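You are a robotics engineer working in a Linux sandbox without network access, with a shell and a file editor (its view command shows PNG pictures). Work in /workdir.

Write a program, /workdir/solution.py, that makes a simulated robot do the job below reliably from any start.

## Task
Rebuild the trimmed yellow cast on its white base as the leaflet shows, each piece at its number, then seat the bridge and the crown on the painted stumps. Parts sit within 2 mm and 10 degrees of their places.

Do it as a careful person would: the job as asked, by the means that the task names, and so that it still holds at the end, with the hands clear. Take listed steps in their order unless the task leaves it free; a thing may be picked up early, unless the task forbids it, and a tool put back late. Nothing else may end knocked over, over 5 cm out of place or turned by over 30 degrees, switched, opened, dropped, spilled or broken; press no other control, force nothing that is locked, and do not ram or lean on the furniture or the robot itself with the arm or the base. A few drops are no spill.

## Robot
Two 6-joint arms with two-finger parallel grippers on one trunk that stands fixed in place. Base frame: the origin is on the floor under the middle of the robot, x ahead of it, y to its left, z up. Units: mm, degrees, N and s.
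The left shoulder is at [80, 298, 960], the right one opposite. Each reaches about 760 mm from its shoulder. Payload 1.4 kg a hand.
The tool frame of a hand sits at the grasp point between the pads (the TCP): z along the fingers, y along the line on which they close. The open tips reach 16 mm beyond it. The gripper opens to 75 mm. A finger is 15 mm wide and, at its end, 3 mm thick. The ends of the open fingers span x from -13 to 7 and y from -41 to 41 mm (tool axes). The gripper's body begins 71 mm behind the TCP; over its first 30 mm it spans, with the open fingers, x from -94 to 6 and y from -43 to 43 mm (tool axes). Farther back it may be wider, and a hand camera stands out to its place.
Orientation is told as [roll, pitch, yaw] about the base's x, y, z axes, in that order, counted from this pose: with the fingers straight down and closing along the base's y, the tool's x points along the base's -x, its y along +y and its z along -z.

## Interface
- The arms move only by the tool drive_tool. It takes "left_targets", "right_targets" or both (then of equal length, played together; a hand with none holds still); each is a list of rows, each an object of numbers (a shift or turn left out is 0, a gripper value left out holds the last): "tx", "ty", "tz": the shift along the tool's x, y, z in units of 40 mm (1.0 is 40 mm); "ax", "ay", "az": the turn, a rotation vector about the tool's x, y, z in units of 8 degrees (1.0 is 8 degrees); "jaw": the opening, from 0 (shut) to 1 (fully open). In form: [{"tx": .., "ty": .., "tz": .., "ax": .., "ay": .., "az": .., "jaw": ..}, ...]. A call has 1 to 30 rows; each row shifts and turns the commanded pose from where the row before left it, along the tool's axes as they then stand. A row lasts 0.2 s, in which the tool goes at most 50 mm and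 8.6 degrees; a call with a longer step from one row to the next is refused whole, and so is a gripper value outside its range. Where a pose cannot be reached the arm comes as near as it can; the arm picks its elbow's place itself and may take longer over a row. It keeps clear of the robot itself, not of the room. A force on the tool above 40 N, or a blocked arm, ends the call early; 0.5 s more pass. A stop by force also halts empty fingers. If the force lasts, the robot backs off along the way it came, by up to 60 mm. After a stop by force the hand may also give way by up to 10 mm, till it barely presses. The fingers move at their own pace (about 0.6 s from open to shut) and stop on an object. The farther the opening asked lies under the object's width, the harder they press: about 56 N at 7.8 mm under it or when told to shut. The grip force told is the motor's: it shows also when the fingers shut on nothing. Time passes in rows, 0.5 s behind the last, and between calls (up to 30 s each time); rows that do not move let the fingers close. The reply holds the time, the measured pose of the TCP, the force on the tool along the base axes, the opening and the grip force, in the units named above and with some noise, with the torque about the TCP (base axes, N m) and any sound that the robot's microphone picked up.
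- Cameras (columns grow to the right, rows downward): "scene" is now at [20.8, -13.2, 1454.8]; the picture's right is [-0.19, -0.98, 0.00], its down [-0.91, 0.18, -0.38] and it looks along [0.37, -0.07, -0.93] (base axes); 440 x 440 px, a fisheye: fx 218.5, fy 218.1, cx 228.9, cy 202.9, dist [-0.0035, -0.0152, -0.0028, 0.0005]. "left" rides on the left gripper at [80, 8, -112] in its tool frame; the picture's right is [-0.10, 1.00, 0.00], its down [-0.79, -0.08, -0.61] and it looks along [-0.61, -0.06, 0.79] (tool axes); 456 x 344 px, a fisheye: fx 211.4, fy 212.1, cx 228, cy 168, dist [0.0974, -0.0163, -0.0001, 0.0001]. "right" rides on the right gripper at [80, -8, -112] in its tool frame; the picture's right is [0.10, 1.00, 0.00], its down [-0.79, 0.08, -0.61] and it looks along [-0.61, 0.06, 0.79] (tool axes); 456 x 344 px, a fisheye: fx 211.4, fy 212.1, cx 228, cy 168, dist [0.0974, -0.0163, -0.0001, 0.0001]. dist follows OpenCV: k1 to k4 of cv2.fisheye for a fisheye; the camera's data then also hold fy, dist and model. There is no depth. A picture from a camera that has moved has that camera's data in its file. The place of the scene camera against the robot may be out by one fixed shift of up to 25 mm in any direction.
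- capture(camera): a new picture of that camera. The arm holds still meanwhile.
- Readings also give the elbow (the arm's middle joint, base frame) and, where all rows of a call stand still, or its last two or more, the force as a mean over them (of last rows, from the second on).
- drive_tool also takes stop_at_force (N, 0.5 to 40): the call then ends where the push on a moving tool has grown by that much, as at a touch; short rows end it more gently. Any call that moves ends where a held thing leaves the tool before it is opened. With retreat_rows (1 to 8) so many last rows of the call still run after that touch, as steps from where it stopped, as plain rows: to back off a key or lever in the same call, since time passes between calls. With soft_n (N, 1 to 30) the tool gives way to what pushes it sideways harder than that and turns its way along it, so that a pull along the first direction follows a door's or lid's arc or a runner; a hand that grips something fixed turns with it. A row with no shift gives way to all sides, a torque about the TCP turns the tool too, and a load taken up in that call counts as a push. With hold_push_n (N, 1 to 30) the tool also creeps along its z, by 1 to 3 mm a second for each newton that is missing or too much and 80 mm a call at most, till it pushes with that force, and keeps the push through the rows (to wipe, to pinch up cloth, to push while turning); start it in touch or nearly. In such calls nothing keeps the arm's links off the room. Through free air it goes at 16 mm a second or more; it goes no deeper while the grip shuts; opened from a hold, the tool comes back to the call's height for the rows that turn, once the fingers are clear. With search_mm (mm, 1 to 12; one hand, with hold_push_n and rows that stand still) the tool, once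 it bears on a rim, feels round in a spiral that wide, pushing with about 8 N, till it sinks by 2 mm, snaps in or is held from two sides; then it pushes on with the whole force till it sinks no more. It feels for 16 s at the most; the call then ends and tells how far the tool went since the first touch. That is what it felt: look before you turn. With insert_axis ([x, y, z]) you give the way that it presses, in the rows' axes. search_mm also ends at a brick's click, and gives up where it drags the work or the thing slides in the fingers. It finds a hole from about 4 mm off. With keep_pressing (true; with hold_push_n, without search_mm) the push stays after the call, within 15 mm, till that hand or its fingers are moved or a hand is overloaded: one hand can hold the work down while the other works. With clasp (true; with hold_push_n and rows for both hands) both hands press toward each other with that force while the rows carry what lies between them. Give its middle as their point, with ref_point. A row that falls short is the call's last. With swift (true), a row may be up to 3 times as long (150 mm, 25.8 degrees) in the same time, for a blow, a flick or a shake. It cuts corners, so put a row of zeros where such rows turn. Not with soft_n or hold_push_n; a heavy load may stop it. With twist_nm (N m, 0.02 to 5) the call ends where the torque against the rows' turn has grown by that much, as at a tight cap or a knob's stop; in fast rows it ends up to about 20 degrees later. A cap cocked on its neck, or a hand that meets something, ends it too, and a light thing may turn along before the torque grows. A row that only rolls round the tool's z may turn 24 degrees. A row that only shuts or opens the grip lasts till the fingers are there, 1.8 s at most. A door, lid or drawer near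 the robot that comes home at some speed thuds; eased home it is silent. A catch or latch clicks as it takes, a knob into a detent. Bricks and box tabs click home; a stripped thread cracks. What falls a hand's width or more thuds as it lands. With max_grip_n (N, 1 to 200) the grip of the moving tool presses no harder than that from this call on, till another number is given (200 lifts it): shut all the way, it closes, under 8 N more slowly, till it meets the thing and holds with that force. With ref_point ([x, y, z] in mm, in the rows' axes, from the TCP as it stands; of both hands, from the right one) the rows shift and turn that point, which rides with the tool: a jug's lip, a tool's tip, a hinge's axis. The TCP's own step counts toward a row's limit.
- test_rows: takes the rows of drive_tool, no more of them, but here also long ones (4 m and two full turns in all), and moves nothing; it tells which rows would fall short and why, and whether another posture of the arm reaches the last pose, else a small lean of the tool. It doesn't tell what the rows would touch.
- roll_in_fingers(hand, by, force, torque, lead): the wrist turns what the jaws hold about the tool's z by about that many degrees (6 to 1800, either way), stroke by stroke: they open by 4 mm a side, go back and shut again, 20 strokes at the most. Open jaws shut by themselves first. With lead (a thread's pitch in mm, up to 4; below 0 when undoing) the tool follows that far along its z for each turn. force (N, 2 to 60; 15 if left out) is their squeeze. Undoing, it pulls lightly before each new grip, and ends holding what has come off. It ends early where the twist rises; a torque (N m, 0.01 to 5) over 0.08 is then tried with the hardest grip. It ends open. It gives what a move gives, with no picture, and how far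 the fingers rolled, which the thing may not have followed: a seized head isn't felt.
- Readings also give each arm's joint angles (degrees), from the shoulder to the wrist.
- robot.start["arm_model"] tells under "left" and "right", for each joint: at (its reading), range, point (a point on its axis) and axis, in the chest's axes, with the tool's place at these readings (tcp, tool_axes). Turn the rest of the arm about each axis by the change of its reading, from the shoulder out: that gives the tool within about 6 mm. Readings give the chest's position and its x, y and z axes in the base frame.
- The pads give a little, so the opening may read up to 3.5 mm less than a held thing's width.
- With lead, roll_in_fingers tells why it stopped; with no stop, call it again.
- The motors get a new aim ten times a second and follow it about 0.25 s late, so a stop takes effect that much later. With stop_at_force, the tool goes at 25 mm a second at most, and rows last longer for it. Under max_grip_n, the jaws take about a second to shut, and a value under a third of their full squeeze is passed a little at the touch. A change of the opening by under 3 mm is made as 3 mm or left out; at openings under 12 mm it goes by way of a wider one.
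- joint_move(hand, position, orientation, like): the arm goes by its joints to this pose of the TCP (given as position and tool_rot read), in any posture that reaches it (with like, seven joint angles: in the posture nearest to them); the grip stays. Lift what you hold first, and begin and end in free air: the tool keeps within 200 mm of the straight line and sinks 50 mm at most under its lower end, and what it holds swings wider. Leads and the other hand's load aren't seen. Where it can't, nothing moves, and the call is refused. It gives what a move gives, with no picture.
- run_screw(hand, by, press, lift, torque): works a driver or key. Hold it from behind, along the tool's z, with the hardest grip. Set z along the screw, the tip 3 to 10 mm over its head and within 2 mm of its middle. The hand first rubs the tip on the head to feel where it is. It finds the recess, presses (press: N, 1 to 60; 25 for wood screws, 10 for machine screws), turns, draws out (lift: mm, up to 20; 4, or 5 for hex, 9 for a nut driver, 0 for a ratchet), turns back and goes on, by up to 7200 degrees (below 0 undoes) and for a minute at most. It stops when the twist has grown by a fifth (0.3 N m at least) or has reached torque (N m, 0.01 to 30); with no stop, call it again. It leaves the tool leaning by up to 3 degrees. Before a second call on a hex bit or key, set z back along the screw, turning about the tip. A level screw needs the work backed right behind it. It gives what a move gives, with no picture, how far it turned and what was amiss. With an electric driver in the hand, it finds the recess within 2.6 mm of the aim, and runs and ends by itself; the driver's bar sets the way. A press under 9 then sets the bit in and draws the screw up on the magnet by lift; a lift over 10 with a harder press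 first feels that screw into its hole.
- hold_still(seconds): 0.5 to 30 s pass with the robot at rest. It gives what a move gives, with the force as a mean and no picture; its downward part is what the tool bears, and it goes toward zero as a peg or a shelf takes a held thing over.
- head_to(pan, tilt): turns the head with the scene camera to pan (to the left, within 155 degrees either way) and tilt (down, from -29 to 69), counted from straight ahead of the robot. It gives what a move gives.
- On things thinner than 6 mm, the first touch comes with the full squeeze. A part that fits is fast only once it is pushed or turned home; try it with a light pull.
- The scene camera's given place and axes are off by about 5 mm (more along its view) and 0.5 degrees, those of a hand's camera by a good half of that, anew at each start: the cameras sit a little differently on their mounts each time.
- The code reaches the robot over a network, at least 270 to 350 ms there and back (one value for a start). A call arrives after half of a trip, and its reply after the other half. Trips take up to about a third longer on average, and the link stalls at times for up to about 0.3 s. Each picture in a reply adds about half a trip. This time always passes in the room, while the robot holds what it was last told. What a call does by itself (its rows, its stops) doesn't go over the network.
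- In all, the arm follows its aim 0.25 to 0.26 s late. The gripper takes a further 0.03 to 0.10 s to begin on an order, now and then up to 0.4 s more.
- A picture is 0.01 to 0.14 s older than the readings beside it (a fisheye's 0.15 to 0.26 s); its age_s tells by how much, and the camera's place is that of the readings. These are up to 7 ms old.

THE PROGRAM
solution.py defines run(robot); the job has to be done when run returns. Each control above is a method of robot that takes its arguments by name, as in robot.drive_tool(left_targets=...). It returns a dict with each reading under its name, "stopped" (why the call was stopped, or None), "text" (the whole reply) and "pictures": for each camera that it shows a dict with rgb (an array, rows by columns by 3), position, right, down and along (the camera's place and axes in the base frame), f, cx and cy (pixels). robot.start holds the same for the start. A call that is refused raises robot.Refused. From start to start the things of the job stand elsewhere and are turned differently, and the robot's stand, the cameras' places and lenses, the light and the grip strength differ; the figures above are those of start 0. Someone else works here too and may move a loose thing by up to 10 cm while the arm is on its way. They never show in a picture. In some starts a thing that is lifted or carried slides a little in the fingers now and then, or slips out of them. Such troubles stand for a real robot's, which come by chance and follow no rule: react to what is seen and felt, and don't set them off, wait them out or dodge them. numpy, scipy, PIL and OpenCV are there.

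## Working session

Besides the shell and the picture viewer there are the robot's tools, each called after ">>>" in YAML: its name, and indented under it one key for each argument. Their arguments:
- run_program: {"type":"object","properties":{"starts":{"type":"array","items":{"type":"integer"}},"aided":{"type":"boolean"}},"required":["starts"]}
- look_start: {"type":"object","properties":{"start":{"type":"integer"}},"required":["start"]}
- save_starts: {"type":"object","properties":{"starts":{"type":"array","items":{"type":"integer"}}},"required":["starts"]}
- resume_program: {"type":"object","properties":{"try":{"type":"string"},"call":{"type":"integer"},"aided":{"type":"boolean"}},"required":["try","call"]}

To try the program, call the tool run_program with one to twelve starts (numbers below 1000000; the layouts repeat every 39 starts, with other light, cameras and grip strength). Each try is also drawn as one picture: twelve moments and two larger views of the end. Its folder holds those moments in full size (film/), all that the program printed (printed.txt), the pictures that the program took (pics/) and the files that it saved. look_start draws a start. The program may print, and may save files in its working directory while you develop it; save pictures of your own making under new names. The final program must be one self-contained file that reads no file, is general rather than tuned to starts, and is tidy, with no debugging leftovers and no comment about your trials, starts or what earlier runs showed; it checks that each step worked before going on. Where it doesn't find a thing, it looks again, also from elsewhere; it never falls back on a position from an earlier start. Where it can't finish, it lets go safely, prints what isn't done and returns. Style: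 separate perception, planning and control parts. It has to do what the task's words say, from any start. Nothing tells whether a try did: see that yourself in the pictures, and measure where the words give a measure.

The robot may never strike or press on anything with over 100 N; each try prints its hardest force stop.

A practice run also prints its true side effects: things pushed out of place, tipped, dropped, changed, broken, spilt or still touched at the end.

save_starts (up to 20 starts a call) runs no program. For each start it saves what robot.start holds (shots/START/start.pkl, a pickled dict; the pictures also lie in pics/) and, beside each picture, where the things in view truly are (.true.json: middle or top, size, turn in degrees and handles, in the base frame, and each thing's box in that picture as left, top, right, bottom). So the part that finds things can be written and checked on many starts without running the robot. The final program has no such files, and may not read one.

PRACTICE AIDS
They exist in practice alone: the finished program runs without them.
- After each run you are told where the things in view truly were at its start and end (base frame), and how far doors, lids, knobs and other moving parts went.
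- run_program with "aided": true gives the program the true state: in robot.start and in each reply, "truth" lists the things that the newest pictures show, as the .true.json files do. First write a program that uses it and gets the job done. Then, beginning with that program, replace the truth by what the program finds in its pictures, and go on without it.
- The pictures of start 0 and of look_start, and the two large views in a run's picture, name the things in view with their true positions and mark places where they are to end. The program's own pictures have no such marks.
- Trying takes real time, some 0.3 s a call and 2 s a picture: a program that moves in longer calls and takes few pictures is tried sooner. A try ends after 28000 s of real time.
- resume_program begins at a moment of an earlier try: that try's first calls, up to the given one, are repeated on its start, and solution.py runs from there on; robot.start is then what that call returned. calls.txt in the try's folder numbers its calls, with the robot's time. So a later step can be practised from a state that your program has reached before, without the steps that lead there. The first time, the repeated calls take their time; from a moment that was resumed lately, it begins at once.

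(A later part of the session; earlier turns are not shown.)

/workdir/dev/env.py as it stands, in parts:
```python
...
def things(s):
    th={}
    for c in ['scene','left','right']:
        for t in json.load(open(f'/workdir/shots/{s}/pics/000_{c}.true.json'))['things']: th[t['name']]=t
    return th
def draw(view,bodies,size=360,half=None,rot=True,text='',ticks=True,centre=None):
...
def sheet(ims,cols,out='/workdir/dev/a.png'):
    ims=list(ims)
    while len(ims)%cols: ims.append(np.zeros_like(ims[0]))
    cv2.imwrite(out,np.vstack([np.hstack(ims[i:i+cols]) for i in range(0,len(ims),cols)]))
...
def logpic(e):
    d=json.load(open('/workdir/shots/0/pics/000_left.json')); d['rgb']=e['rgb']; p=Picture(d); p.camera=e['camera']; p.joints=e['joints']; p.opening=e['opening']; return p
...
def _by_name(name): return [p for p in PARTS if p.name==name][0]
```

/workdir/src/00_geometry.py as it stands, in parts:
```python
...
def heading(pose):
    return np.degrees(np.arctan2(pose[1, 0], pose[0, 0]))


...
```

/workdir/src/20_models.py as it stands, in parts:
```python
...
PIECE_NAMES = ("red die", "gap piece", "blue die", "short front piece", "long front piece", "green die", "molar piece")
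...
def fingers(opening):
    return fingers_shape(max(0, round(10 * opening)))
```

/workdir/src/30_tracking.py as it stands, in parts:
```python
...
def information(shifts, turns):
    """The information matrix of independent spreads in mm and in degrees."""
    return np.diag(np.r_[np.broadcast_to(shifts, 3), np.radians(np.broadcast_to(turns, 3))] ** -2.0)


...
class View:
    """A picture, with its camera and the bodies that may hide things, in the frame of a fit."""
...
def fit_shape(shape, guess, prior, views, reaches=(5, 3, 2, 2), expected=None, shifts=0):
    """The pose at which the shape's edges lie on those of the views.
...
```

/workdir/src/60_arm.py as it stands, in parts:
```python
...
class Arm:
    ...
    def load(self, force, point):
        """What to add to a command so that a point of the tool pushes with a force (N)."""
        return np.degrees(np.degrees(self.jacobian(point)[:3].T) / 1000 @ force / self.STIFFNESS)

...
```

```bash
cd /workdir && cat src/50_room.py src/55_routes.py src/60_arm.py
```

```text
# ======================================================================================
# Planning: what stands in the way.
# ======================================================================================

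def box_surface(low, high, spacing):
    """Points all over the faces of a box."""
    axes = [np.linspace(a, b, max(2, int(np.ceil((b - a) / spacing)) + 1)) for a, b in zip(low, high)]
    points = np.array(list(itertools.product(*axes)))
    return points[(np.isclose(points, low) | np.isclose(points, high)).any(1)]


HAND_BODY = np.vstack([box_surface((-94, -45, -125), (6, 45, -71), 17), box_surface((-84, -40, -200), (-4, 40, -140), 40),
                       box_surface((62, -24, -132), (100, 24, -94), 16), box_surface((20, -12, -150), (50, 12, -125), 30)])


def finger_points(opening):
    """Points on the fingers, close together near the tips."""
    z = np.array([16, 13, 10, 6, 1, -5, -12, -21, -32, -45, -58.0])
    cuts = np.array(FINGER_CUTS)[::-1]
    back, inner, outer = (np.interp(z, cuts[:, 0], cuts[:, k]) for k in (1, 2, 3))
    x = np.linspace(back, FINGER_FRONT + 0.5, 6)
    return np.vstack([np.stack(np.broadcast_arrays(x, side * (opening / 2 + y), z), -1).reshape(-1, 3)
                      for side in (-1, 1) for y in (inner, outer)])


def carried(poses, points):
    """Points of the tool at each of a stack of tool poses."""
    return points @ np.swapaxes(poses[..., :3, :3], -1, -2) + poses[..., None, :3, 3]


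class Room:
    """The bench, the leaflet with the wall behind it, the base, the parts and the other clutter."""

    def __init__(self):
        self.leaflet, self.leaflet_doubt = None, 40.0
        self.base = None
        self.loose = {}
        self.seated = []
        self.survey = Survey()
        self.heights = self.wide_heights = np.full(GRID.shape[:2], CLUTTER)
        self.open_bench = np.zeros(GRID.shape[:2], bool)

    def map_heights(self, unknown=()):
        """Takes over the survey's heights, less the known parts; the unknown spots count as tall."""
        heights, racks = self.survey.heights(), self.survey.racks()
        self.open_bench = self.survey.bench()
        for find in self.loose.values():
            outline = cv2.convexHull(np.c_[cell_of(apply(find.pose, find.part.hull))][:, ::-1].astype(np.int32))
            under = cv2.dilate(cv2.fillConvexPoly(np.zeros(heights.shape, np.uint8), outline, 1), disc(2)) > 0
            heights[under] = np.where(racks[under] | find.racked, RACK_TOP, 0)
            self.open_bench |= under & (heights == 0)
        for spot in unknown:
            under = np.linalg.norm(GRID[..., :2] - spot[:2], axis=2) < 20
            heights[under] = np.maximum(heights[under], 36)
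            self.open_bench &= ~under
        heights[self.from_base(GRID) < 3] = 0
        heights[self.from_leaflet(GRID + [0, 0, 10]) + self.leaflet_doubt < 3] = 0
        heights = ndimage.grey_opening(np.float32(heights), 2)
        self.heights, self.wide_heights = cv2.dilate(heights, disc(1)), cv2.dilate(heights, disc(5))

    def bodies(self, ignore=None):
        """The shapes and poses of the parts, but for one."""
        return ([(find.part.shape, find.pose) for find in self.loose.values() if find.part is not ignore]
                + [(part.shape, self.base @ part.seat) for part in self.seated if part is not ignore])

    def from_leaflet(self, points):
        x, y, z = np.moveaxis(apply(inverse(self.leaflet), points), -1, 0)
        slope = np.radians(LEAFLET_LEAN)
        face = (z - 7.5) * np.sin(slope) - y * np.cos(slope)
        board = np.maximum.reduce([np.abs(x) - LEAFLET_WIDTH / 2, face, -y - 3, z - 7.5 - LEAFLET_LENGTH * np.cos(slope)])
        return np.minimum(board, LEAFLET_DEPTH - 20 - y) - self.leaflet_doubt

    def from_base(self, points):
        x, y, z = np.moveaxis(apply(inverse(self.base), points), -1, 0)
        return np.maximum(np.hypot(x, y) - 52, z)

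    def distances(self, points, ignore=None, wide=False):
        """About how far each point is from everything but the ignored part."""
        heights = self.wide_heights if wide else self.heights
        distance = np.minimum.reduce([points[..., 2] - BENCH - heights[cell_of(points)],
                                      self.from_leaflet(points), self.from_base(points)])
        low = points[..., 2] < BENCH + BASE_HEIGHT + 45
        points, nearest = points[low], distance[low]
        for shape, pose in self.bodies(ignore):
            near = ((points - pose[:3, 3]) ** 2).sum(-1) < 48 ** 2
            if near.any():
                local = apply(inverse(pose), points[near])
                inside = [(local @ planes[:, :3].T + planes[:, 3]).max(1) for planes in shape.planes]
                nearest[near] = np.minimum(nearest[near], np.min(inside, 0))
        distance[low] = nearest
        return distance

    def clearance(self, poses, opening, ignore=None, load=None):
        """For tool poses: the room left to the hand's body, and to its fingers and their load."""
        fingers = finger_points(opening) if load is None else np.vstack([finger_points(opening), load])
        return [self.distances(carried(poses, points), ignore, wide).min(-1) for points, wide in ((HAND_BODY, True), (fingers, False))]


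# ======================================================================================
# Planning: routes, and places to look from.
# ======================================================================================

def upright_tool(yaw, pitch, roll=0.0):
    """A stack of tool poses at the origin, turned from fingers-down by angles in degrees."""
    yaw, pitch, roll = np.radians(np.broadcast_arrays(yaw, pitch, roll))
    poses = np.tile(np.eye(4), yaw.shape + (1, 1))
    poses[..., :3, :3] = rotations(2, yaw) @ rotations(1, pitch) @ rotations(0, roll) @ FINGERS_DOWN[:3, :3]
    return poses


def viewpoints(calibration, room, target, distances, aims, opening, slack=20.0):
    """The reachable, clear tool poses that show the target at those distances and aims.

    An aim is the angle from the tool's z toward the fingers, as seen from the camera.
    Returns their joints, and the cameras' places.
    """
    outward = np.degrees(np.arctan2(*(target - calibration.kinematics.root)[1::-1]))
    yaw, pitch, roll, distance, aim = (a.ravel() for a in np.meshgrid(
        outward + np.arange(-110, 111, 20), np.arange(-66, 13, 11), (-22, 0, 22), distances, np.radians(aims)))
    poses = upright_tool(yaw, pitch, roll)
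    in_tool = calibration.mount[:3, 3] + distance[:, None] * np.c_[-np.sin(aim), 0 * aim, np.cos(aim)]
    poses[:, :3, 3] = target - np.einsum("nij,nj->ni", poses[:, :3, :3], in_tool)
    joints = calibration.joints_for(poses)
    keep = calibration.kinematics.margin(joints) > 5
    poses, joints = poses[keep], joints[keep]
    keep = np.minimum(*room.clearance(poses, opening)) > slack
    return joints[keep], (poses[keep] @ calibration.mount)[:, :3, 3]


def posture_toward(calibration, room, target, distances, cost, slack):
    """The posture that shows a target from near by, and from the side that costs least, or None."""
    joints, cameras = viewpoints(calibration, room, target, distances, (5, 14), 0, slack)
    if not len(joints):
        return None
    return joints[np.argmin(cost(unit(cameras - target)) + np.linalg.norm(cameras - target, axis=1) / 250
                            + np.abs(joints[:, 4:] - [90, 0]).sum(1) / 1200)]


def calibration_posture(calibration, room, opening, tried, near):
    """A posture that shows the base: from afar a plain one, from near the one that is most unlike the others."""
    target = room.base[:3, 3]
    for distances in ((115, 150), (150, 190), (190, 240))[0 if near else 1:]:
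        joints, cameras = viewpoints(calibration, room, target, distances, (10, 16), opening, 15 if near else 35)
        steep = unit(cameras - target)[:, 2]
        joints, steep = joints[steep > 0.6], steep[steep > 0.6]
        if len(joints) > 20:
            break
    if not len(joints):
        raise Trouble("an arm cannot look at the base")
    weights = [2, 1, 1, 1.5, 1.5, 1]
    unlike = np.min([np.linalg.norm((joints - other) * weights, axis=1) for other in tried or [0]], 0)
    plain = 100 * steep - np.abs(joints[:, 4:] - [90, 0]).sum(1)
    return joints[np.argmax(unlike if near else np.minimum(unlike, 40) * 3 + plain)]


def route(calibration, room, start, goal, opening, load=None):
    """Waypoints of joints from start to goal that keep clear of the room, or None."""
    ends = calibration.tool(np.array([start, goal]))
    needed = min(15.0, np.min(room.clearance(ends, opening, load=load)) - 1.0)

    def raised(pose, rise, back):
        away = -room.leaflet[:3, 1] * back + [0, 0, rise]
        for drawn_in in (0, 25, 50, 90):
            joints = calibration.joints_for(shift(*(away - drawn_in * unit((pose[:3, 3] - calibration.kinematics.root) * [1, 1, 0]))) @ pose)
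            if calibration.kinematics.margin(joints) > 0:
                break
        return joints

    def stretch(a, b, straight):
        joints = np.linspace(a, b, int(np.abs(b - a).max() / 2.5) + 2)
        if straight:
            poses = calibration.tool(joints)
            poses[:, :3, 3] = np.linspace(poses[0, :3, 3], poses[-1, :3, 3], len(poses))
            joints = calibration.joints_for(poses)
        return joints[1:]

    lifts = [(0, 0), (40, 0), (80, 20), (130, 60), (60, 80), (190, 120)]
    for first, last in sorted(itertools.product(lifts, lifts), key=lambda pair: np.sum(pair)):
        up, over = raised(ends[0], *first), raised(ends[1], *last)
        for straight in (True, False) if load is not None else (False, True):
            path = np.vstack([stretch(start, up, False), stretch(up, over, straight), stretch(over, goal, False)])
            if calibration.kinematics.margin(path).min() < min(0, calibration.kinematics.margin(start) - 0.1):
                continue
            poses = calibration.tool(path)
            from_ends = np.linalg.norm(poses[:, None, :3, 3] - ends[:, :3, 3], axis=2).min(1)
            if (np.minimum(*room.clearance(poses, opening, load=load)) > np.minimum(needed + 0.15 * from_ends, 20)).all():
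                return path
    return None


# ======================================================================================
# Control: one arm.
# ======================================================================================

class Arm:
    """Moves an arm along paths of joints, making up for their softness, friction and play."""

    STIFFNESS = np.array([80, 80, 80, 10, 10, 10.0])
    LAG = np.array([0.30, 0.72, 0.62, 0.55, 0.42, 0.40])
    SAG = np.array([0.0, 0.12, 0.08, -0.03, 0.0, 0.0])
    PLAY = np.array([0.24, 0.0, 0.0, 0.0, 0.05, 0.04])
    LEAST_STEP = np.array([0.18, 0.35, 0.40, 0.40, 0.32, 0.22])
    SCATTER = np.array([0.16, 0.17, 0.22, 0.17, 0.14, 0.12])

    def __init__(self, robot, hand):
        self.robot, self.hand = robot, hand
        self.calibration = Calibration(hand)
        self.kinematics = self.calibration.kinematics
        self.jaw = 1.0
        self.joints = None
        self._read(robot.start)
        self.command = self.kinematics.forward(self.motors)

    def _read(self, reply, passed=()):
        """Takes the motors' angles; the joints trail them through their play."""
        axes = Rotation.from_euler("xyz", reply[self.hand + "_tool_rot"], degrees=True).as_matrix()
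        self.motors = self.kinematics.solve(make_pose(axes @ FINGERS_DOWN[:3, :3], reply[self.hand + "_position"]))
        joints = self.motors if self.joints is None else self.joints
        for command in passed:
            joints = np.clip(joints, command - self.LAG - self.PLAY, command + self.LAG + self.PLAY)
        self.joints = np.clip(joints, self.motors - self.PLAY, self.motors + self.PLAY)
        self.opening = reply[self.hand + "_width"]
        self.reply = reply

    @property
    def tool(self):
        return self.calibration.tool(self.joints)

    @property
    def relaxed(self):
        """The command under which no joint is pulled from where it is."""
        return self.motors - self.SAG

    def reset_command(self):
        """Makes the commanded pose known again, by commanding the pose that is read."""
        command = self.kinematics.forward(self.relaxed)
        angles = Rotation.from_matrix(command[:3, :3] @ FINGERS_DOWN[:3, :3]).as_euler("xyz", degrees=True)
        self._read(self.robot.joint_move(hand=self.hand, position=command[:3, 3].tolist(), orientation=angles.tolist()))
        self.command = command

    def look(self):
        picture = Picture(self.robot.capture(camera=self.hand)["pictures"][self.hand], self.calibration.white)
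        motors = self.kinematics.solve(picture.camera @ inverse(self.calibration.nominal_mount))
        self.motors, self.joints = motors, np.clip(self.joints, motors - self.PLAY, motors + self.PLAY)
        picture.joints, picture.opening = self.joints, self.opening
        picture.camera = self.calibration.camera(self.joints)
        return picture

    def send(self, commands, **options):
        """Plays commanded joints, a row each."""
        commands = np.asarray(commands)
        for first in range(0, len(commands), 30):
            rows, last = [], self.command
            for pose in self.kinematics.forward(commands[first:first + 30]):
                twist = to_twist(inverse(last) @ pose)
                steps = np.r_[twist[:3] / 40, np.degrees(twist[3:]) / 8].tolist()
                rows.append(dict(zip(("tx", "ty", "tz", "ax", "ay", "az"), steps), jaw=self.jaw))
                last = pose
            reply = self.robot.drive_tool(**{self.hand + "_targets": rows}, **options)
            self._read(reply, () if reply["stopped"] else commands[first:first + 30])
            self.command = last
            if reply["stopped"]:
                self.reset_command()
                raise Trouble("the %s arm was stopped: %s" % (self.hand, reply["stopped"]))

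    def led(self, path):
        """The commands that draw the joints along a path, and the one that lets them rest at its end."""
        steps = np.diff(np.vstack([self.joints, path]), axis=0)
        share = np.abs(steps).max(1, keepdims=True) / (np.abs(steps).max(1).sum() + 1e-9)
        ways = np.tanh((steps / (share + 1e-9) / 0.2) ** 3)
        ends = path[-1] + self.PLAY * ways[-1] + (self.motors - self.joints) * (1 - np.abs(ways[-1]))
        return list(path + (self.LAG + self.PLAY) * ways + (self.motors - self.joints) * (1 - np.abs(ways)) - self.SAG), ends - self.SAG

    def paced(self, waypoints, speed):
        """Rows along straight stretches of joints, starting and ending gently; speed is in mm a row."""
        corners = np.vstack([self.joints, waypoints])
        fine = np.vstack([np.linspace(a, b, 12, endpoint=False) for a, b in zip(corners, corners[1:])] + [corners[-1:]])
        poses = self.kinematics.forward(fine)
        moves = np.linalg.norm(np.diff(poses[:, :3, 3], axis=0), axis=1)
        turns = Rotation.from_matrix(poses[1:, :3, :3] @ poses[:-1, :3, :3].transpose(0, 2, 1)).magnitude()
        way = np.r_[0, np.cumsum(np.maximum(moves / speed, np.degrees(turns) / min(6.0, speed / 3)) + 1e-9)]
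        count = int(np.ceil(way[-1])) + 2
        pace = np.minimum(1, np.minimum(np.arange(1, count + 1), np.arange(count, 0, -1)) / 3)
        marks = np.cumsum(pace) / pace.sum() * way[-1]
        return np.array([np.interp(marks, way, column) for column in fine.T]).T

    def glide(self, waypoints, speed=38, rest=1):
        commands, end = self.led(self.paced(np.atleast_2d(waypoints), speed))
        self.send(commands + commands[-1:] + [end] * rest)

    def line_to(self, pose):
        return self.calibration.joints_for(np.array([between(self.tool, pose, f) for f in np.linspace(0, 1, 7)[1:]]))

    def slide(self, pose, speed=8):
        """Moves the tool straight to a pose, as far as the joints allow."""
        self.glide(np.clip(self.line_to(pose), self.kinematics.LOW, self.kinematics.HIGH), speed)

    def set_fingers(self, opening, rows=2, **options):
        self.jaw = float(np.clip(opening / FULL_OPENING, 0, 1))
        self.send([self.kinematics.solve(self.command)] * rows, **options)

    def jacobian(self, point):
        return self.kinematics.jacobian(self.joints + self.calibration.offsets(self.joints), point)

    def load(self, force, point):
        """What to add to a command so that a point of the tool pushes with a force (N)."""
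        return np.degrees(np.degrees(self.jacobian(point)[:3].T) / 1000 @ force / self.STIFFNESS)

    def small_step(self, change, point, weights, moving=(0, 0, 0, 0, 0, 0)):
        """The joints' step that best gives a point of the tool a small shift (mm) and turn (degrees).

        A joint either sticks or slips by some tenths of a degree, so only those move that help,
        besides those that are moving anyway.
        """
        jacobian, wanted = np.asarray(weights)[:, None] * self.jacobian(point), np.asarray(weights) * change
        best = (wanted @ wanted, np.zeros(6))
        for chosen in itertools.product((False, True), repeat=6):
            chosen = np.logical_or(chosen, moving)
            columns, step = jacobian[:, chosen], np.zeros(6)
            step[chosen] = np.linalg.solve(columns.T @ columns + 0.05 * np.eye(chosen.sum()), columns.T @ wanted)
            doubt = np.hypot(0.7 * self.SCATTER, np.maximum(self.LEAST_STEP - np.abs(step), 0)) * (chosen & ~np.array(moving, bool))
            cost = ((wanted - jacobian @ step) ** 2).sum() + ((jacobian * doubt) ** 2).sum()
            if cost < best[0]:
                best = (cost, step)
        return best[1]

    def stepped(self, step):
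        """The commands that draw the joints by a small step, and that let them rest there."""
        way = np.sign(step)
        rest = np.where(way == 0, self.motors, self.joints + step + self.PLAY * way) - self.SAG
        return rest + self.LAG * way, rest

    def nudge(self, pose, point, weights):
        """One small step that brings the tool nearer to a pose, measured at one of its points."""
        change = change_between(self.tool @ shift(*point), pose @ shift(*point))
        drawn, rest = self.stepped(self.small_step(np.r_[change[:3], np.degrees(change[3:])], point, weights))
        self.send([(self.relaxed + drawn) / 2] + [drawn] * 3 + [rest])
```

```bash
cd /workdir && cat src/70_job.py dev/harness.py dev/mk.py dev/env.py dev/exp_s.py dev/exp_e.py dev/vs.py
```

```text
# ======================================================================================
# Control: getting to know the bench.
# ======================================================================================

class Workplace:
    """The two arms and what is known of the bench. One arm works while the other is parked."""

    PARKED = {"left": shift(215, 320, 1010) @ FINGERS_DOWN, "right": shift(215, -340, 1010) @ FINGERS_DOWN}

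    def __init__(self, robot):
        self.robot = robot
        self.arms = [Arm(robot, hand) for hand in ("left", "right")]
        self.room = Room()
        self.active = None

    def travel(self, arm, goal, load=None, ignore=None):
        if self.active not in (None, arm):
            self.park(self.active)
        self.active = arm
        opening = arm.jaw * FULL_OPENING if load is None else arm.opening
        waypoints = route(arm.calibration, self.room, arm.joints, goal, opening, load)
        if waypoints is None:
            raise Trouble("no clear way for the %s arm" % arm.hand)
        arm.glide(waypoints, 38 if load is None else 24, rest=2)

    def park(self, arm):
        self.travel(arm, arm.kinematics.solve(self.PARKED[arm.hand]))
        self.active = None

    def view(self, arm, steadiness=(1e-3, 1e-3)):
        """Takes a picture with a hand's camera."""
        picture = arm.look()
        return View(picture, picture.camera, [(fingers(arm.opening), arm.tool)], information(*steadiness))

    def overview(self):
        """Parks the arms, and finds the base and the leaflet roughly with the head's camera."""
        for arm in self.arms:
            arm.reset_command()
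            arm.glide(arm.line_to(self.PARKED[arm.hand]))
        for pan, tilt in ((0, 58), (20, 50), (-20, 66)):
            self.robot.head_to(pan=pan, tilt=tilt)
            picture = Picture(self.robot.capture(camera="scene")["pictures"]["scene"])
            centre = find_white_disc(picture, (500, 0), (300, 400))
            if centre is not None:
                self.room.base = shift(*centre[:2], BENCH + BASE_HEIGHT)
                self.room.leaflet = find_leaflet([picture], centre, 300, (-90, 90))
            if self.room.leaflet is not None:
                return
        raise Trouble("the base or the leaflet is not to be seen")

    def calibrate(self):
        """Shows each arm the base, and its own fingers, until their places are known."""
        sightings, pictures = [], []
        for arm in self.arms:
            tried, own, gains = [], [], []
            for _ in range(14):
                seen = sum(s.calibration is arm.calibration for s in sightings)
                arm.jaw = 0.0 if seen > 1 and arm.calibration.fingers else 1.0
                tried.append(calibration_posture(arm.calibration, self.room, arm.jaw * FULL_OPENING, tried, seen > 1))
                self.travel(arm, tried[-1])
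                own.append(arm.look())
                if arm.jaw:
                    sight_fingers(arm.calibration, own)
                own[-1].camera = arm.calibration.camera(arm.joints)
                view = View(own[-1], own[-1].camera, [(fingers(arm.opening), arm.tool)])
                fit = find_base(view, self.room.base[:3, 3], 25 if seen else 60)
                if fit is None:
                    continue
                gains.append(white_gains(view.picture, fit.pose))
                sightings.append(Sighting(arm.calibration, view, fit))
                base, misfit = calibrate(sightings)
                self.room.leaflet = shift(*(base - self.room.base)[:3, 3]) @ self.room.leaflet
                self.room.base = base
                if sum(s.calibration is arm.calibration for s, m in zip(sightings, misfit) if m < 9) >= 7:
                    break
            else:
                raise Trouble("the %s camera does not see the base well" % arm.hand)
            arm.calibration.white = np.median(gains, 0)
            pictures += [(arm, picture.balanced(arm.calibration.white)) for picture in own]
            for owner, picture in pictures:
                picture.camera = owner.calibration.camera(picture.joints)
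            leaflet = find_leaflet([p for _, p in pictures], self.room.leaflet[:3, 3], 60, heading(self.room.leaflet) + np.array([-8, 8]))
            if leaflet is not None:
                self.room.leaflet, self.room.leaflet_doubt = leaflet, 8.0 if arm is self.arms[-1] else 15.0
        for _, picture in pictures:
            self.room.survey.add(picture)

    def survey(self, turned=0.0):
        """Looks over the bench in front of the leaflet with both hands' cameras."""
        middle = apply(inverse(self.room.leaflet), self.room.base[:3, 3])[0]
        targets = [apply(self.room.leaflet, (middle + x, y, 0)) for x, y in ((-170, -260), (-170, -90), (0, -90), (0, -270), (190, -260), (190, -90))]
        for arm in sorted(self.arms, key=lambda arm: arm is not self.active):
            arm.jaw = 0.0
            for target in targets:
                outward = unit((target - arm.kinematics.root) * [1, 1, 0])
                side = unit(apply(turn("z", turned), -0.45 * outward) + [0, 0, 1])
                joints = posture_toward(arm.calibration, self.room, target, (200, 240, 290), lambda sides: -sides @ side, 25)
                if joints is not None:
                    self.travel(arm, joints)
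                    self.room.survey.add(arm.look())

    def close_view(self, point, cost):
        """A near view of a point, from the side that costs least; cost rates unit vectors toward the camera."""
        options = []
        for arm in self.arms:
            joints = posture_toward(arm.calibration, self.room, point, (100, 120, 145, 180), cost, 14)
            if joints is not None:
                sight = arm.calibration.camera(joints)[:3, 3] - point
                options.append((cost(unit(sight)) + np.linalg.norm(sight) / 250 + 0.12 * (arm is not self.active), arm, joints))
        if not options:
            raise Trouble("no arm can look at %s" % np.round(point))
        _, arm, joints = min(options, key=lambda option: option[0])
        arm.jaw = 0.0
        self.travel(arm, joints)
        return self.view(arm, (2.5, 1.0))

    def examine(self, parts, point):
        """Looks at a spot from several sides, until it is plain which of the parts lies there and how."""
        views, finds = [], []
        racked = self.room.survey.racks()[cell_of(point)]
        for count in range(4):
            sides = [unit(view.camera[:3, 3] - point) for view in views]
            face = finds[0].pose[:3, 1] if finds and parts[0].material == "yellow" else None
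            if face is not None and max(abs(face @ side) for side in sides) > 0.55:
                face = None
            views.append(self.close_view(point, lambda d: np.abs(d[..., 2] - 0.65) + sum(np.maximum(d @ side - 0.4, 0) for side in sides)
                                         + (0 if face is None else 3 * np.maximum(0.7 - np.abs(d @ face), 0))))
            finds = identify(parts, views, point, racked)
            note(kind='examine',views=[(np.uint8(np.clip(v.picture.rgb,0,255)),v.camera,v.picture.opening,v.others[0][1]) for v in views[-1:]],point=point,racked=racked,finds=[(f.part.name,f.pose,f.score) for f in finds],count=count,parts=[p.name for p in parts]) #DEV
            if not finds or (count and finds[0].score < 0.7):
                break
            point = apply(finds[0].pose, finds[0].part.middle)
            rivals = [find.score for find in finds if find.part is not finds[0].part or separation(find.pose, finds[0].pose)[1] > 40]
            if count and (parts[0].material != "yellow" or finds[0].score - max(rivals, default=0) > 0.08):
                break
        for view in views:
            self.room.survey.add(view.picture)
        return finds[0] if finds and finds[0].score > 0.9 else None

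    def find_parts(self, wanted):
        """Examines the survey's spots until the wanted parts are found."""
        room = self.room
        spots = [(material, spot) for material in ("yellow", "porcelain") for spot in room.survey.spots(material)
                 if room.from_base(spot) > 4 and room.from_leaflet(spot) + room.leaflet_doubt > 8]
        note(kind='spots',spots=list(spots)) #DEV
        while spots:
            spots = [(material, spot) for material, spot in spots
                     if all(np.linalg.norm(apply(find.pose, find.part.hull)[:, :2] - spot[:2], axis=1).min() > 11 for find in room.loose.values())]
            room.map_heights([spot for _, spot in spots])
            missing = [part for part in wanted if part not in room.loose]
            spots = [(material, spot) for material, spot in spots if any(part.material == material for part in missing)]
            if spots:
                material, spot = spots.pop(0)
                find = self.examine([part for part in missing if part.material == material], spot)
                if find:
                    room.loose[find.part] = find
        room.map_heights()


import pickle, sys, types, base64, zlib, time, traceback
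np.set_printoptions(suppress=True, precision=2, linewidth=200)
PROXY=None; LOG=[]
def get_proxy(): return PROXY
class Proxy:
    def __init__(self, robot):
        global PROXY
        self.r=robot; self.n=0; self.start=robot.start; self.Refused=robot.Refused; PROXY=self; self.last=robot.start
        m=types.ModuleType(__name__); m.__dict__.update(globals()); sys.modules[__name__]=m
    def __reduce__(self): return (get_proxy,())
    def __getattr__(self,name):
        if name.startswith('__'): raise AttributeError(name)
        def call(**k):
            self.n+=1; self.last=getattr(self.r,name)(**k); return self.last
        return call
def checkpoint(name,*state):
    pickle.dump((PROXY.n,pickle.dumps(state)),open('ck_%s.pkl'%name,'wb')); print('CK',name,PROXY.n)
def restore():
    n,s=pickle.loads(zlib.decompress(base64.b64decode(CK))); PROXY.n=n; return pickle.loads(s)
def note(**k): LOG.append(dict(k,call=PROXY.n))
def save_log(): pickle.dump(LOG,open('log.pkl','wb'))
def snap(arm,**k):
    p=arm.look(); note(kind='pic',hand=arm.hand,camera=p.camera,joints=p.joints,tool=arm.tool,opening=arm.opening,**k); return p
def _by_name(name): return [p for p in PARTS if p.name==name][0]
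Part.__reduce__=lambda self:(_by_name,(self.name,))
import sys,glob,base64,zlib,ast,pickle
s=''.join(open(f).read() for f in sorted(glob.glob('/workdir/src/*.py')))
if len(sys.argv)>1: s+=open('/workdir/dev/harness.py').read()
else: s=''.join(l for l in s.splitlines(True) if not l.rstrip().endswith('#DEV'))
ck=None
for a in sys.argv[1:]:
    if a.endswith('.pkl'):
        b=open(a,'rb').read(); ck=base64.b64encode(zlib.compress(b)).decode(); print('resume at call',pickle.loads(b)[0])
    else: s+='\n'+open(a).read()
if len(sys.argv)>1: s+='\nCK=%r\n'%ck
ast.parse(s); open('/workdir/solution.py','w').write(s); print(s.count('\n'),'lines')
import glob,pickle,json,sys,time
for _f in sorted(glob.glob('/workdir/src/*.py')): exec(compile(open(_f).read(),_f,'exec'))
np.set_printoptions(suppress=True,precision=2,linewidth=200)
def loadpic(f,white=(1,1,1)):
    d=json.load(open(f[:-4]+'.json')); d['rgb']=cv2.imread(f)[...,::-1]
    return Picture(d,white)
def things(s):
    th={}
    for c in ['scene','left','right']:
        for t in json.load(open(f'/workdir/shots/{s}/pics/000_{c}.true.json'))['things']: th[t['name']]=t
    return th
def draw(view,bodies,size=360,half=None,rot=True,text='',ticks=True,centre=None):
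    pic=view.picture
    uv=pic.pixels(apply(inverse(view.camera)@bodies[0][1],bodies[0][0].corners))
    c=(uv.min(0)+uv.max(0))/2 if centre is None else np.array(centre,float); half=half or max(14,np.ptp(uv,axis=0).max()*0.62); k=size/2/half; sg=-1 if rot else 1
    g=(np.arange(size)-size/2+.5)/k*sg
    im=pic.sample(np.stack(np.meshgrid(g+c[0],g+c[1]),-1),interpolation=cv2.INTER_CUBIC)
    im=np.clip(im*235/max(1,np.percentile(im,99.5)),0,255).astype(np.uint8)[...,::-1].copy()
    to=lambda p:tuple(np.int32(((p-c)*k*sg+size/2-.5)*16))
    for sh,T in bodies:
        e=Edges(view,sh,T,2)
        if not len(e.index): continue
        gap,sure,tot=e.misses(T,0.8)
        for p,n,gp,t,f in zip(e.pixels,e.normal,gap,tot,e.faint):
            col=(255,0,255) if t<0.2 else (255,200,0) if f else (0,0,255)
            cv2.circle(im,to(p),14,col,-1,cv2.LINE_AA,4)
            if t>0.2 and ticks: cv2.line(im,to(p),to(p+n*gp*3),(0,255,0),1,cv2.LINE_AA,4)
    cv2.putText(im,text,(3,13),0,.42,(0,255,255),1,cv2.LINE_AA)
    return im
def sheet(ims,cols,out='/workdir/dev/a.png'):
    ims=list(ims)
    while len(ims)%cols: ims.append(np.zeros_like(ims[0]))
    cv2.imwrite(out,np.vstack([np.hstack(ims[i:i+cols]) for i in range(0,len(ims),cols)]))
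sys.modules['<run_path>']=sys.modules['__main__']
def get_proxy(): return None
def loadck(f): return pickle.loads(pickle.load(open(f,'rb'))[1])
def loadlog(d):
    L=pickle.load(open(d+'/log.pkl','rb'))
    for e in L:
        if e.get('kind')=='pic':
            fs=sorted(glob.glob(d+'/pics/*_%s.png'%e['hand'])); e['dir']=d
    return L
def logpic(e):
    d=json.load(open('/workdir/shots/0/pics/000_left.json')); d['rgb']=e['rgb']; p=Picture(d); p.camera=e['camera']; p.joints=e['joints']; p.opening=e['opening']; return p
def whole(p,scale=1):
    return cv2.resize(np.uint8(np.clip(p.rgb,0,255))[::-1,::-1,::-1],None,fx=scale,fy=scale,interpolation=cv2.INTER_AREA)

def note(**k): pass
def _by_name(name): return [p for p in PARTS if p.name==name][0]
def run(robot):
    robot=Proxy(robot); t0=time.process_time()
    try:
        w=Workplace(robot); w.overview(); w.calibrate(); w.survey(); checkpoint('survey',w); t1=time.process_time()
        w.find_parts(PARTS); checkpoint('found',w)
        print([(p.name[:5],round(f.score,2),round(lean(f.pose)),'R'*int(f.racked)) for p,f in w.room.loose.items()],round(t1-t0),round(time.process_time()-t1))
    except Exception: traceback.print_exc(file=sys.stdout)
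    finally: save_log()
K=np.array([80,80,80,10,10,10.])
def load(a,F,pt):
    J=a.kinematics.jacobian(a.joints+a.calibration.offsets(a.joints),pt)[:3]*57.296/1000
    return np.degrees(J.T@np.array(F,float)/K)
def best_step(a,d,pt):
    J=a.kinematics.jacobian(a.joints+a.calibration.offsets(a.joints),pt); best=(np.inf,)
    for mv in itertools.product((False,True),repeat=4):
        mv=np.r_[False,mv,False]; s=np.zeros(6)
        if not mv[1]: continue
        Jm=J[:3,mv]; s[mv]=np.linalg.solve(Jm.T@Jm+.05*np.eye(mv.sum()),Jm.T@d)
        r=(d-J[:3]@s)*[1,1,3]; small=np.maximum(a.LEAST_STEP-np.abs(s),0)*mv*[1,0,1,1,1,1]
        cost=r@r+((J[:2]*a.SCATTER*mv*[1,0,1,1,1,1])**2).sum()*.5+((J[:2]*small)**2).sum()
        if cost<best[0]: best=(cost,s)
    return best[1],J
def run(robot):
    robot=Proxy(robot); rng=np.random.default_rng(0)
    try:
        w,th,ai,held=restore(); a=w.arms[ai]; part=PIECES[0]; TIP=shift(0,0,-PEG_LENGTH); pt=(held@TIP)[:3,3]; a.PLAY=np.zeros(6)
        print('cmd-q',a.kinematics.solve(a.command)-a.joints, a.joints)
        a.reset_command(); print('cmd-q',a.kinematics.solve(a.command)-a.joints)
        def state():
            fb,fh,rel=relative(w,a,part,held); w.room.base=fb.pose; return (rel@TIP)[:3,3]
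        def goto(x,y,z): a.slide(w.room.base@part.seat@shift(x,y,z+PEG_LENGTH)@inverse(held),6)
        for trial in range(10):
            goto(*rng.uniform(-2,2,2),4); e=state(); line='%s'%e.round(1)
            for it in range(7):
                R=(w.room.base@part.seat)[:3,:3]; s,J=best_step(a,-R@e,pt); q=a.joints+s-a.SAG; up=np.zeros(6); up[1]=1/J[2,1]
                lead=np.sign(s)*a.LAG; lead[1]=0; upl=np.sign(up)*a.LAG
                rows=[]
                if e[2]<1.5: rows+=[a.joints-a.SAG+up*1.5+upl]*2; hi=q+up*1.5+upl
                else: hi=q.copy(); hi[1]=a.joints[1]
                rows+=[hi+lead]*2+[hi]+[q-upl-up*1.5]*2+[q-upl+load(a,(0,0,-f),pt) for f in (1.5,3,3,3)]
                j0=a.joints; a.send(rows); rec(a,'peck'); LOG[-1].update(want=s,got=a.joints-j0); e=state(); line+=' %s'%e.round(1)
                if e[2]<-2: break
            print(line)
            a.send([a.joints-a.SAG]*2); a.slide(shift(0,0,8-e[2])@a.tool,3); state()
        print('cmd-q',a.kinematics.solve(a.command)-a.joints)
    finally: save_log()
exec(open('/workdir/dev/env.py').read())
def show_survey(w,spots=(),k=2):
    s=w.room.survey; H=w.room.heights
    im=cv2.applyColorMap(np.uint8(H*4),cv2.COLORMAP_JET); im[w.room.open_bench&(H==0)]=(60,60,60)
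    im=cv2.resize(im,None,fx=k,fy=k,interpolation=cv2.INTER_NEAREST)
    to=lambda p:tuple(np.int32((np.array(p[:2])-GRID[0,0,:2])[::-1]/CELL*k+k/2))
    for m,p in spots: cv2.circle(im,to(p),7,(0,255,255) if m=='yellow' else (255,255,255),1)
    cv2.circle(im,to(w.room.base[:3,3]),int(50/CELL*k),(255,255,255),1)
    cv2.line(im,to(apply(w.room.leaflet,(-210,0,0))),to(apply(w.room.leaflet,(210,0,0))),(255,255,255),2)
    for p,f in w.room.loose.items(): cv2.fillConvexPoly(im,cv2.convexHull(np.array([to(q) for q in apply(f.pose,p.hull)])),(255,0,255))
    return im[::-1,::-1].copy()
if __name__=='__main__':
  ims=[]
  for d in sys.argv[1:]:
    L=pickle.load(open(d+'/log.pkl','rb'))
    try: w,=loadck(d+'/ck_found.pkl')
    except: w,=loadck(d+'/ck_survey.pkl'); w.room.map_heights()
    sp=[e for e in L if e['kind']=='spots'][0]['spots']; ims.append(show_survey(w,sp)[60:-30,110:-110])
    print(d,len(sp),[a.calibration.white for a in w.arms])
    for e in L:
        if e['kind']=='examine': print(' ',e['call'],e['count'],e['point'].round(),int(e['racked']),[(n[:5],round(s,2),round(lean(P)),round(heading(P))) for n,P,s in e['finds'][:3]])
  sheet(ims,min(3,len(ims)))
```

```bash
cd /workdir && ls runs | tail -8; ls runs/021_start5 runs/021_start5/film | head -40; python - <<'E'
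exec(open('dev/env.py').read())
for s in (5,7):
    th=things(s)
    for n,t in th.items(): print(s,n,{k:v for k,v in t.items() if k not in('name','box')})
E
```

```text
015_start5
016_start5
017_start5
018_start5
019_start5
020_start5
021_start5
021_start7
runs/021_start5:
calls.txt
ck_survey.pkl
film
film.png
log.pkl
pics
printed.txt
solution.py

runs/021_start5/film:
00_0s.png
01_23s.png
02_56s.png
03_91s.png
04_130s.png
05_178s.png
06_233s.png
07_311s.png
08_394s.png
09_505s.png
10_634s.png
11_769s.png
5 white cast base {'centre': [467.0, 113.0, 767.0], 'size': [100.0, 100.0, 54.0], 'yaw': -132.0, 'tilt': 0, 'foot_top_z': [740.0, 794.0]}
5 red die {'centre': [252.0, 52.0, 754.0], 'size': [10.0, 14.0, 28.0], 'yaw': -119.0, 'tilt': 0, 'foot_top_z': [740.0, 768.0]}
5 gap piece {'centre': [420.0, 264.0, 751.0], 'size': [11.0, 14.0, 22.0], 'yaw': 113.0, 'tilt': 0, 'foot_top_z': [740.0, 762.0]}
5 blue die {'centre': [467.0, 228.0, 754.0], 'size': [8.0, 14.0, 28.0], 'yaw': 32.0, 'tilt': 0, 'foot_top_z': [740.0, 768.0]}
5 short front piece {'centre': [358.0, 145.0, 760.0], 'size': [31.0, 16.0, 31.0], 'yaw': -45.0, 'tilt': 0, 'foot_top_z': [745.0, 776.0]}
5 long front piece {'centre': [535.0, -156.0, 755.0], 'size': [38.0, 18.0, 31.0], 'yaw': 154.0, 'tilt': 0, 'foot_top_z': [740.0, 771.0]}
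5 green die {'centre': [378.0, 60.0, 754.0], 'size': [11.0, 14.0, 28.0], 'yaw': 174.0, 'tilt': 0, 'foot_top_z': [740.0, 768.0]}
5 molar piece {'centre': [447.0, 14.0, 745.0], 'size': [10.0, 14.0, 31.0], 'yaw': 144.0, 'tilt': 90, 'foot_top_z': [740.0, 750.0]}
5 porcelain bridge {'centre': [410.0, 200.0, 766.0], 'size': [28.0, 11.0, 9.0], 'yaw': -45.0, 'tilt': 0, 'foot_top_z': [762.0, 771.0]}
5 wooden die rack {'centre': [357.0, 145.0, 753.0], 'size': [48.0, 190.0, 27.0], 'yaw': -45.0, 'tilt': 0, 'foot_top_z': [740.0, 767.0]}
5 cast leaflet {'centre': [707.0, 167.0, 873.0], 'size': [420.0, 193.0, 265.0], 'yaw': -44.0, 'tilt': 0, 'foot_top_z': [740.0, 1005.0]}
7 white cast base {'centre': [542.0, 2.0, 767.0], 'size': [100.0, 100.0, 54.0], 'yaw': -66.0, 'tilt': 0, 'foot_top_z': [740.0, 794.0]}
7 red die {'centre': [504.0, -100.0, 754.0], 'size': [10.0, 14.0, 28.0], 'yaw': -145.0, 'tilt': 0, 'foot_top_z': [740.0, 768.0]}
7 gap piece {'centre': [504.0, 111.0, 751.0], 'size': [11.0, 14.0, 22.0], 'yaw': 125.0, 'tilt': 0, 'foot_top_z': [740.0, 762.0]}
7 blue die {'centre': [454.0, -101.0, 754.0], 'size': [8.0, 14.0, 28.0], 'yaw': -40.0, 'tilt': 0, 'foot_top_z': [740.0, 768.0]}
7 short front piece {'centre': [415.0, 29.0, 760.0], 'size': [31.0, 16.0, 31.0], 'yaw': -46.0, 'tilt': 0, 'foot_top_z': [745.0, 776.0]}
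7 long front piece {'centre': [482.0, -177.0, 755.0], 'size': [38.0, 18.0, 31.0], 'yaw': 9.0, 'tilt': 0, 'foot_top_z': [740.0, 771.0]}
7 green die {'centre': [357.0, 71.0, 754.0], 'size': [11.0, 14.0, 28.0], 'yaw': 118.0, 'tilt': 0, 'foot_top_z': [740.0, 768.0]}
7 molar piece {'centre': [555.0, -258.0, 745.0], 'size': [10.0, 14.0, 31.0], 'yaw': -115.0, 'tilt': 90, 'foot_top_z': [740.0, 750.0]}
7 porcelain bridge {'centre': [469.0, 83.0, 766.0], 'size': [28.0, 11.0, 9.0], 'yaw': -46.0, 'tilt': 0, 'foot_top_z': [762.0, 771.0]}
7 wooden die rack {'centre': [415.0, 29.0, 753.0], 'size': [48.0, 190.0, 27.0], 'yaw': -46.0, 'tilt': 0, 'foot_top_z': [740.0, 767.0]}
```

View /workdir/shots/5/pics/000_scene.png

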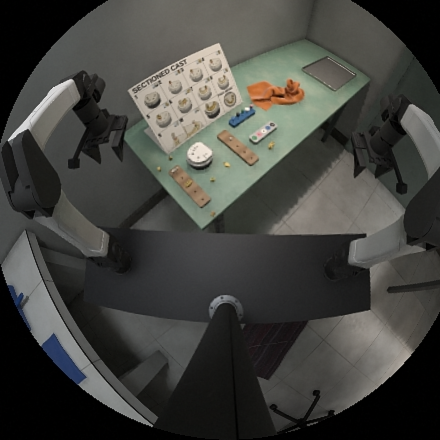

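```bash
cd /workdir && python - <<'E'
exec(open('dev/env.py').read())
names=set()
for s in range(20):
    th=things(s); names|=set(th)
    b=th['white cast base']; 
    d=[np.hypot(b['centre'][0]-60,b['centre'][1]-y) for y in (300,-300)]
    row=''
    for n in list(PIECE_NAMES)+['porcelain bridge','porcelain crown']:
        t=th.get(n)
        row+=' %-9s'%('-' if t is None else '%d/%d'%(t['tilt'],t['foot_top_z'][0]-740))
    print(s,b['centre'][:2],b['yaw'],np.round(d),row)
print(names)
E
cat runs/021_start5/printed.txt | tail -12; tail -3 runs/021_start5/calls.txt; tail -8 runs/021_start7/printed.txt
```

```text
0 [465.0, 83.0] -34.0 [459. 557.]  -         0/0       0/0       0/5       0/0       0/0       90/0      0/22      -        
1 [496.0, -71.0] 134.0 [572. 492.]  0/0       -         0/0       0/5       0/0       -         90/0      0/22      -        
2 [425.0, 16.0] -45.0 [462. 483.]  0/0       0/0       0/0       0/0       0/0       0/0       90/0      0/22      -        
3 [523.0, -7.0] -33.0 [556. 548.]  0/0       0/0       0/0       0/5       0/0       0/0       -         0/22      -        
4 [463.0, 97.0] -54.0 [451. 566.]  0/0       0/0       -         0/5       0/0       0/0       90/0      0/22      -        
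5 [467.0, 113.0] -132.0 [448. 580.]  0/0       0/0       0/0       0/5       0/0       0/0       90/0      0/22      -        
6 [459.0, 69.0] -67.0 [461. 543.]  0/0       0/0       0/0       0/5       0/0       0/0       90/0      0/22      -        
7 [542.0, 2.0] -66.0 [567. 569.]  0/0       0/0       0/0       0/5       0/0       0/0       90/0      0/22      -        
8 [527.0, 87.0] -176.0 [513. 607.]  0/0       0/0       0/0       0/5       0/5       0/0       90/0      0/22      -        
9 [469.0, -43.0] 85.0 [534. 483.]  0/0       0/0       0/0       0/5       0/0       0/0       90/0      0/22      -        
10 [457.0, 36.0] 45.0 [477. 520.]  0/0       0/0       0/0       0/0       0/0       0/0       90/0      0/22      -        
11 [562.0, 95.0] -69.0 [542. 639.]  0/0       0/0       0/0       0/5       0/5       0/0       90/0      0/22      -        
12 [498.0, -54.0] -44.0 [563. 502.]  0/0       0/0       0/0       0/5       0/5       0/0       90/0      0/22      -        
13 [471.0, 55.0] -47.0 [478. 543.]  0/0       0/0       0/0       0/5       0/0       0/0       90/0      0/22      -        
14 [505.0, -21.0] 39.0 [549. 525.]  0/0       0/0       0/0       0/0       0/0       0/0       90/0      0/22      -        
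15 [431.0, -61.0] -139.0 [518. 441.]  0/0       -         0/0       0/5       0/5       0/0       90/0      0/22      -        
16 [460.0, -68.0] 150.0 [544. 462.]  -         6/4       0/0       0/0       0/0       0/0       90/0      0/22      -        
17 [438.0, -61.0] -129.0 [523. 447.]  0/0       0/0       0/0       0/5       0/5       0/0       90/0      0/22      -        
18 [451.0, 51.0] -42.0 [464. 525.]  0/0       0/5       0/0       0/0       0/5       0/0       90/0      0/22      -        
19 [458.0, -67.0] -149.0 [541. 461.]  0/0       0/0       0/0       0/5       0/5       0/0       90/0      0/22      -        
{'green die', 'white felt wheel', 'bur stand', 'porcelain bridge', 'molar piece', 'wooden die rack', 'black sanding drum', 'long front piece', 'blue die', 'blue drying rack', 'white cast base', 'cast leaflet', 'gap piece', 'short front piece', 'red die'}
    ~~~~~~~~~^^^^^^^^^^^^^^^^^^^^^^^^^^^^^^^^^^^^^^^^^
  File "solution.py", line 1352, in send
    reply = self.robot.drive_tool(**{self.hand + "_targets": rows}, **options)
  File "solution.py", line 1605, in call
    self.n+=1; self.last=getattr(self.r,name)(**k); return self.last
                         ~~~~~~~~~~~~~~~~~~~~^^^^^
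           ~~~~~~~~~~~~^^
Refused: row 1 steps farther than a row can; nothing moved
195 759.0 s capture
196 761.5 s drive_tool
197 761.8 s capture
                                 + (0 if face is None else 3 * np.maximum(0.7 - np.abs(d @ face), 0))))
                                 ^^^^^^^^^^^^^^^^^^^^^^^^^^^^^^^^^^^^^^^^^^^^^^^^^^^^^^^^^^^^^^^^^^^^^
  File "solution.py", line 1546, in close_view
    self.travel(arm, joints)
    ~~~~~~~~~~~^^^^^^^^^^^^^
  File "solution.py", line 1455, in travel
    raise Trouble("no clear way for the %s arm" % arm.hand)
<run_path>.Trouble: no clear way for the left arm
```

```bash
cd /workdir && cat > dev/ex.py <<'E'
exec(open('/workdir/dev/env.py').read())
def exviews(d):
    L=[e for e in pickle.load(open(d+'/log.pkl','rb')) if e['kind']=='examine']; groups=[]
    for e in L:
        rgb,cam,op,tool=e['views'][0]
        p=logpic(dict(rgb=rgb,camera=cam,joints=None,opening=op)); v=View(p,cam,[(fingers(op),tool)],information(2.5,1.0))
        if e['count']==0: groups.append([])
        groups[-1].append((e,v))
    return groups
if __name__=='__main__':
  ims=[]
  for d in sys.argv[1:]:
    for g in exviews(d):
        e=g[-1][0]
        if 'bridge' in e['parts'] or 'crown' in e['parts']:
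            if not e['finds'] or e['finds'][0][2]<0.5 or not e['racked']: continue
            n,P,s=e['finds'][0]
            for _,v in g[:2]:
                f=fit_shape(_by_name(n).shape,P,information((6,6,1),(1,1,1)),[v],(4,3,2))
                ims.append(draw(v,[(_by_name(n).shape,f.pose)],size=240,half=45,text='%s %.2f %d'%(n,s,heading(P))))
  print(len(ims)); sheet(ims[:18],6)
E
python dev/ex.py runs/021_start5 runs/021_start7
```

```text
8
```

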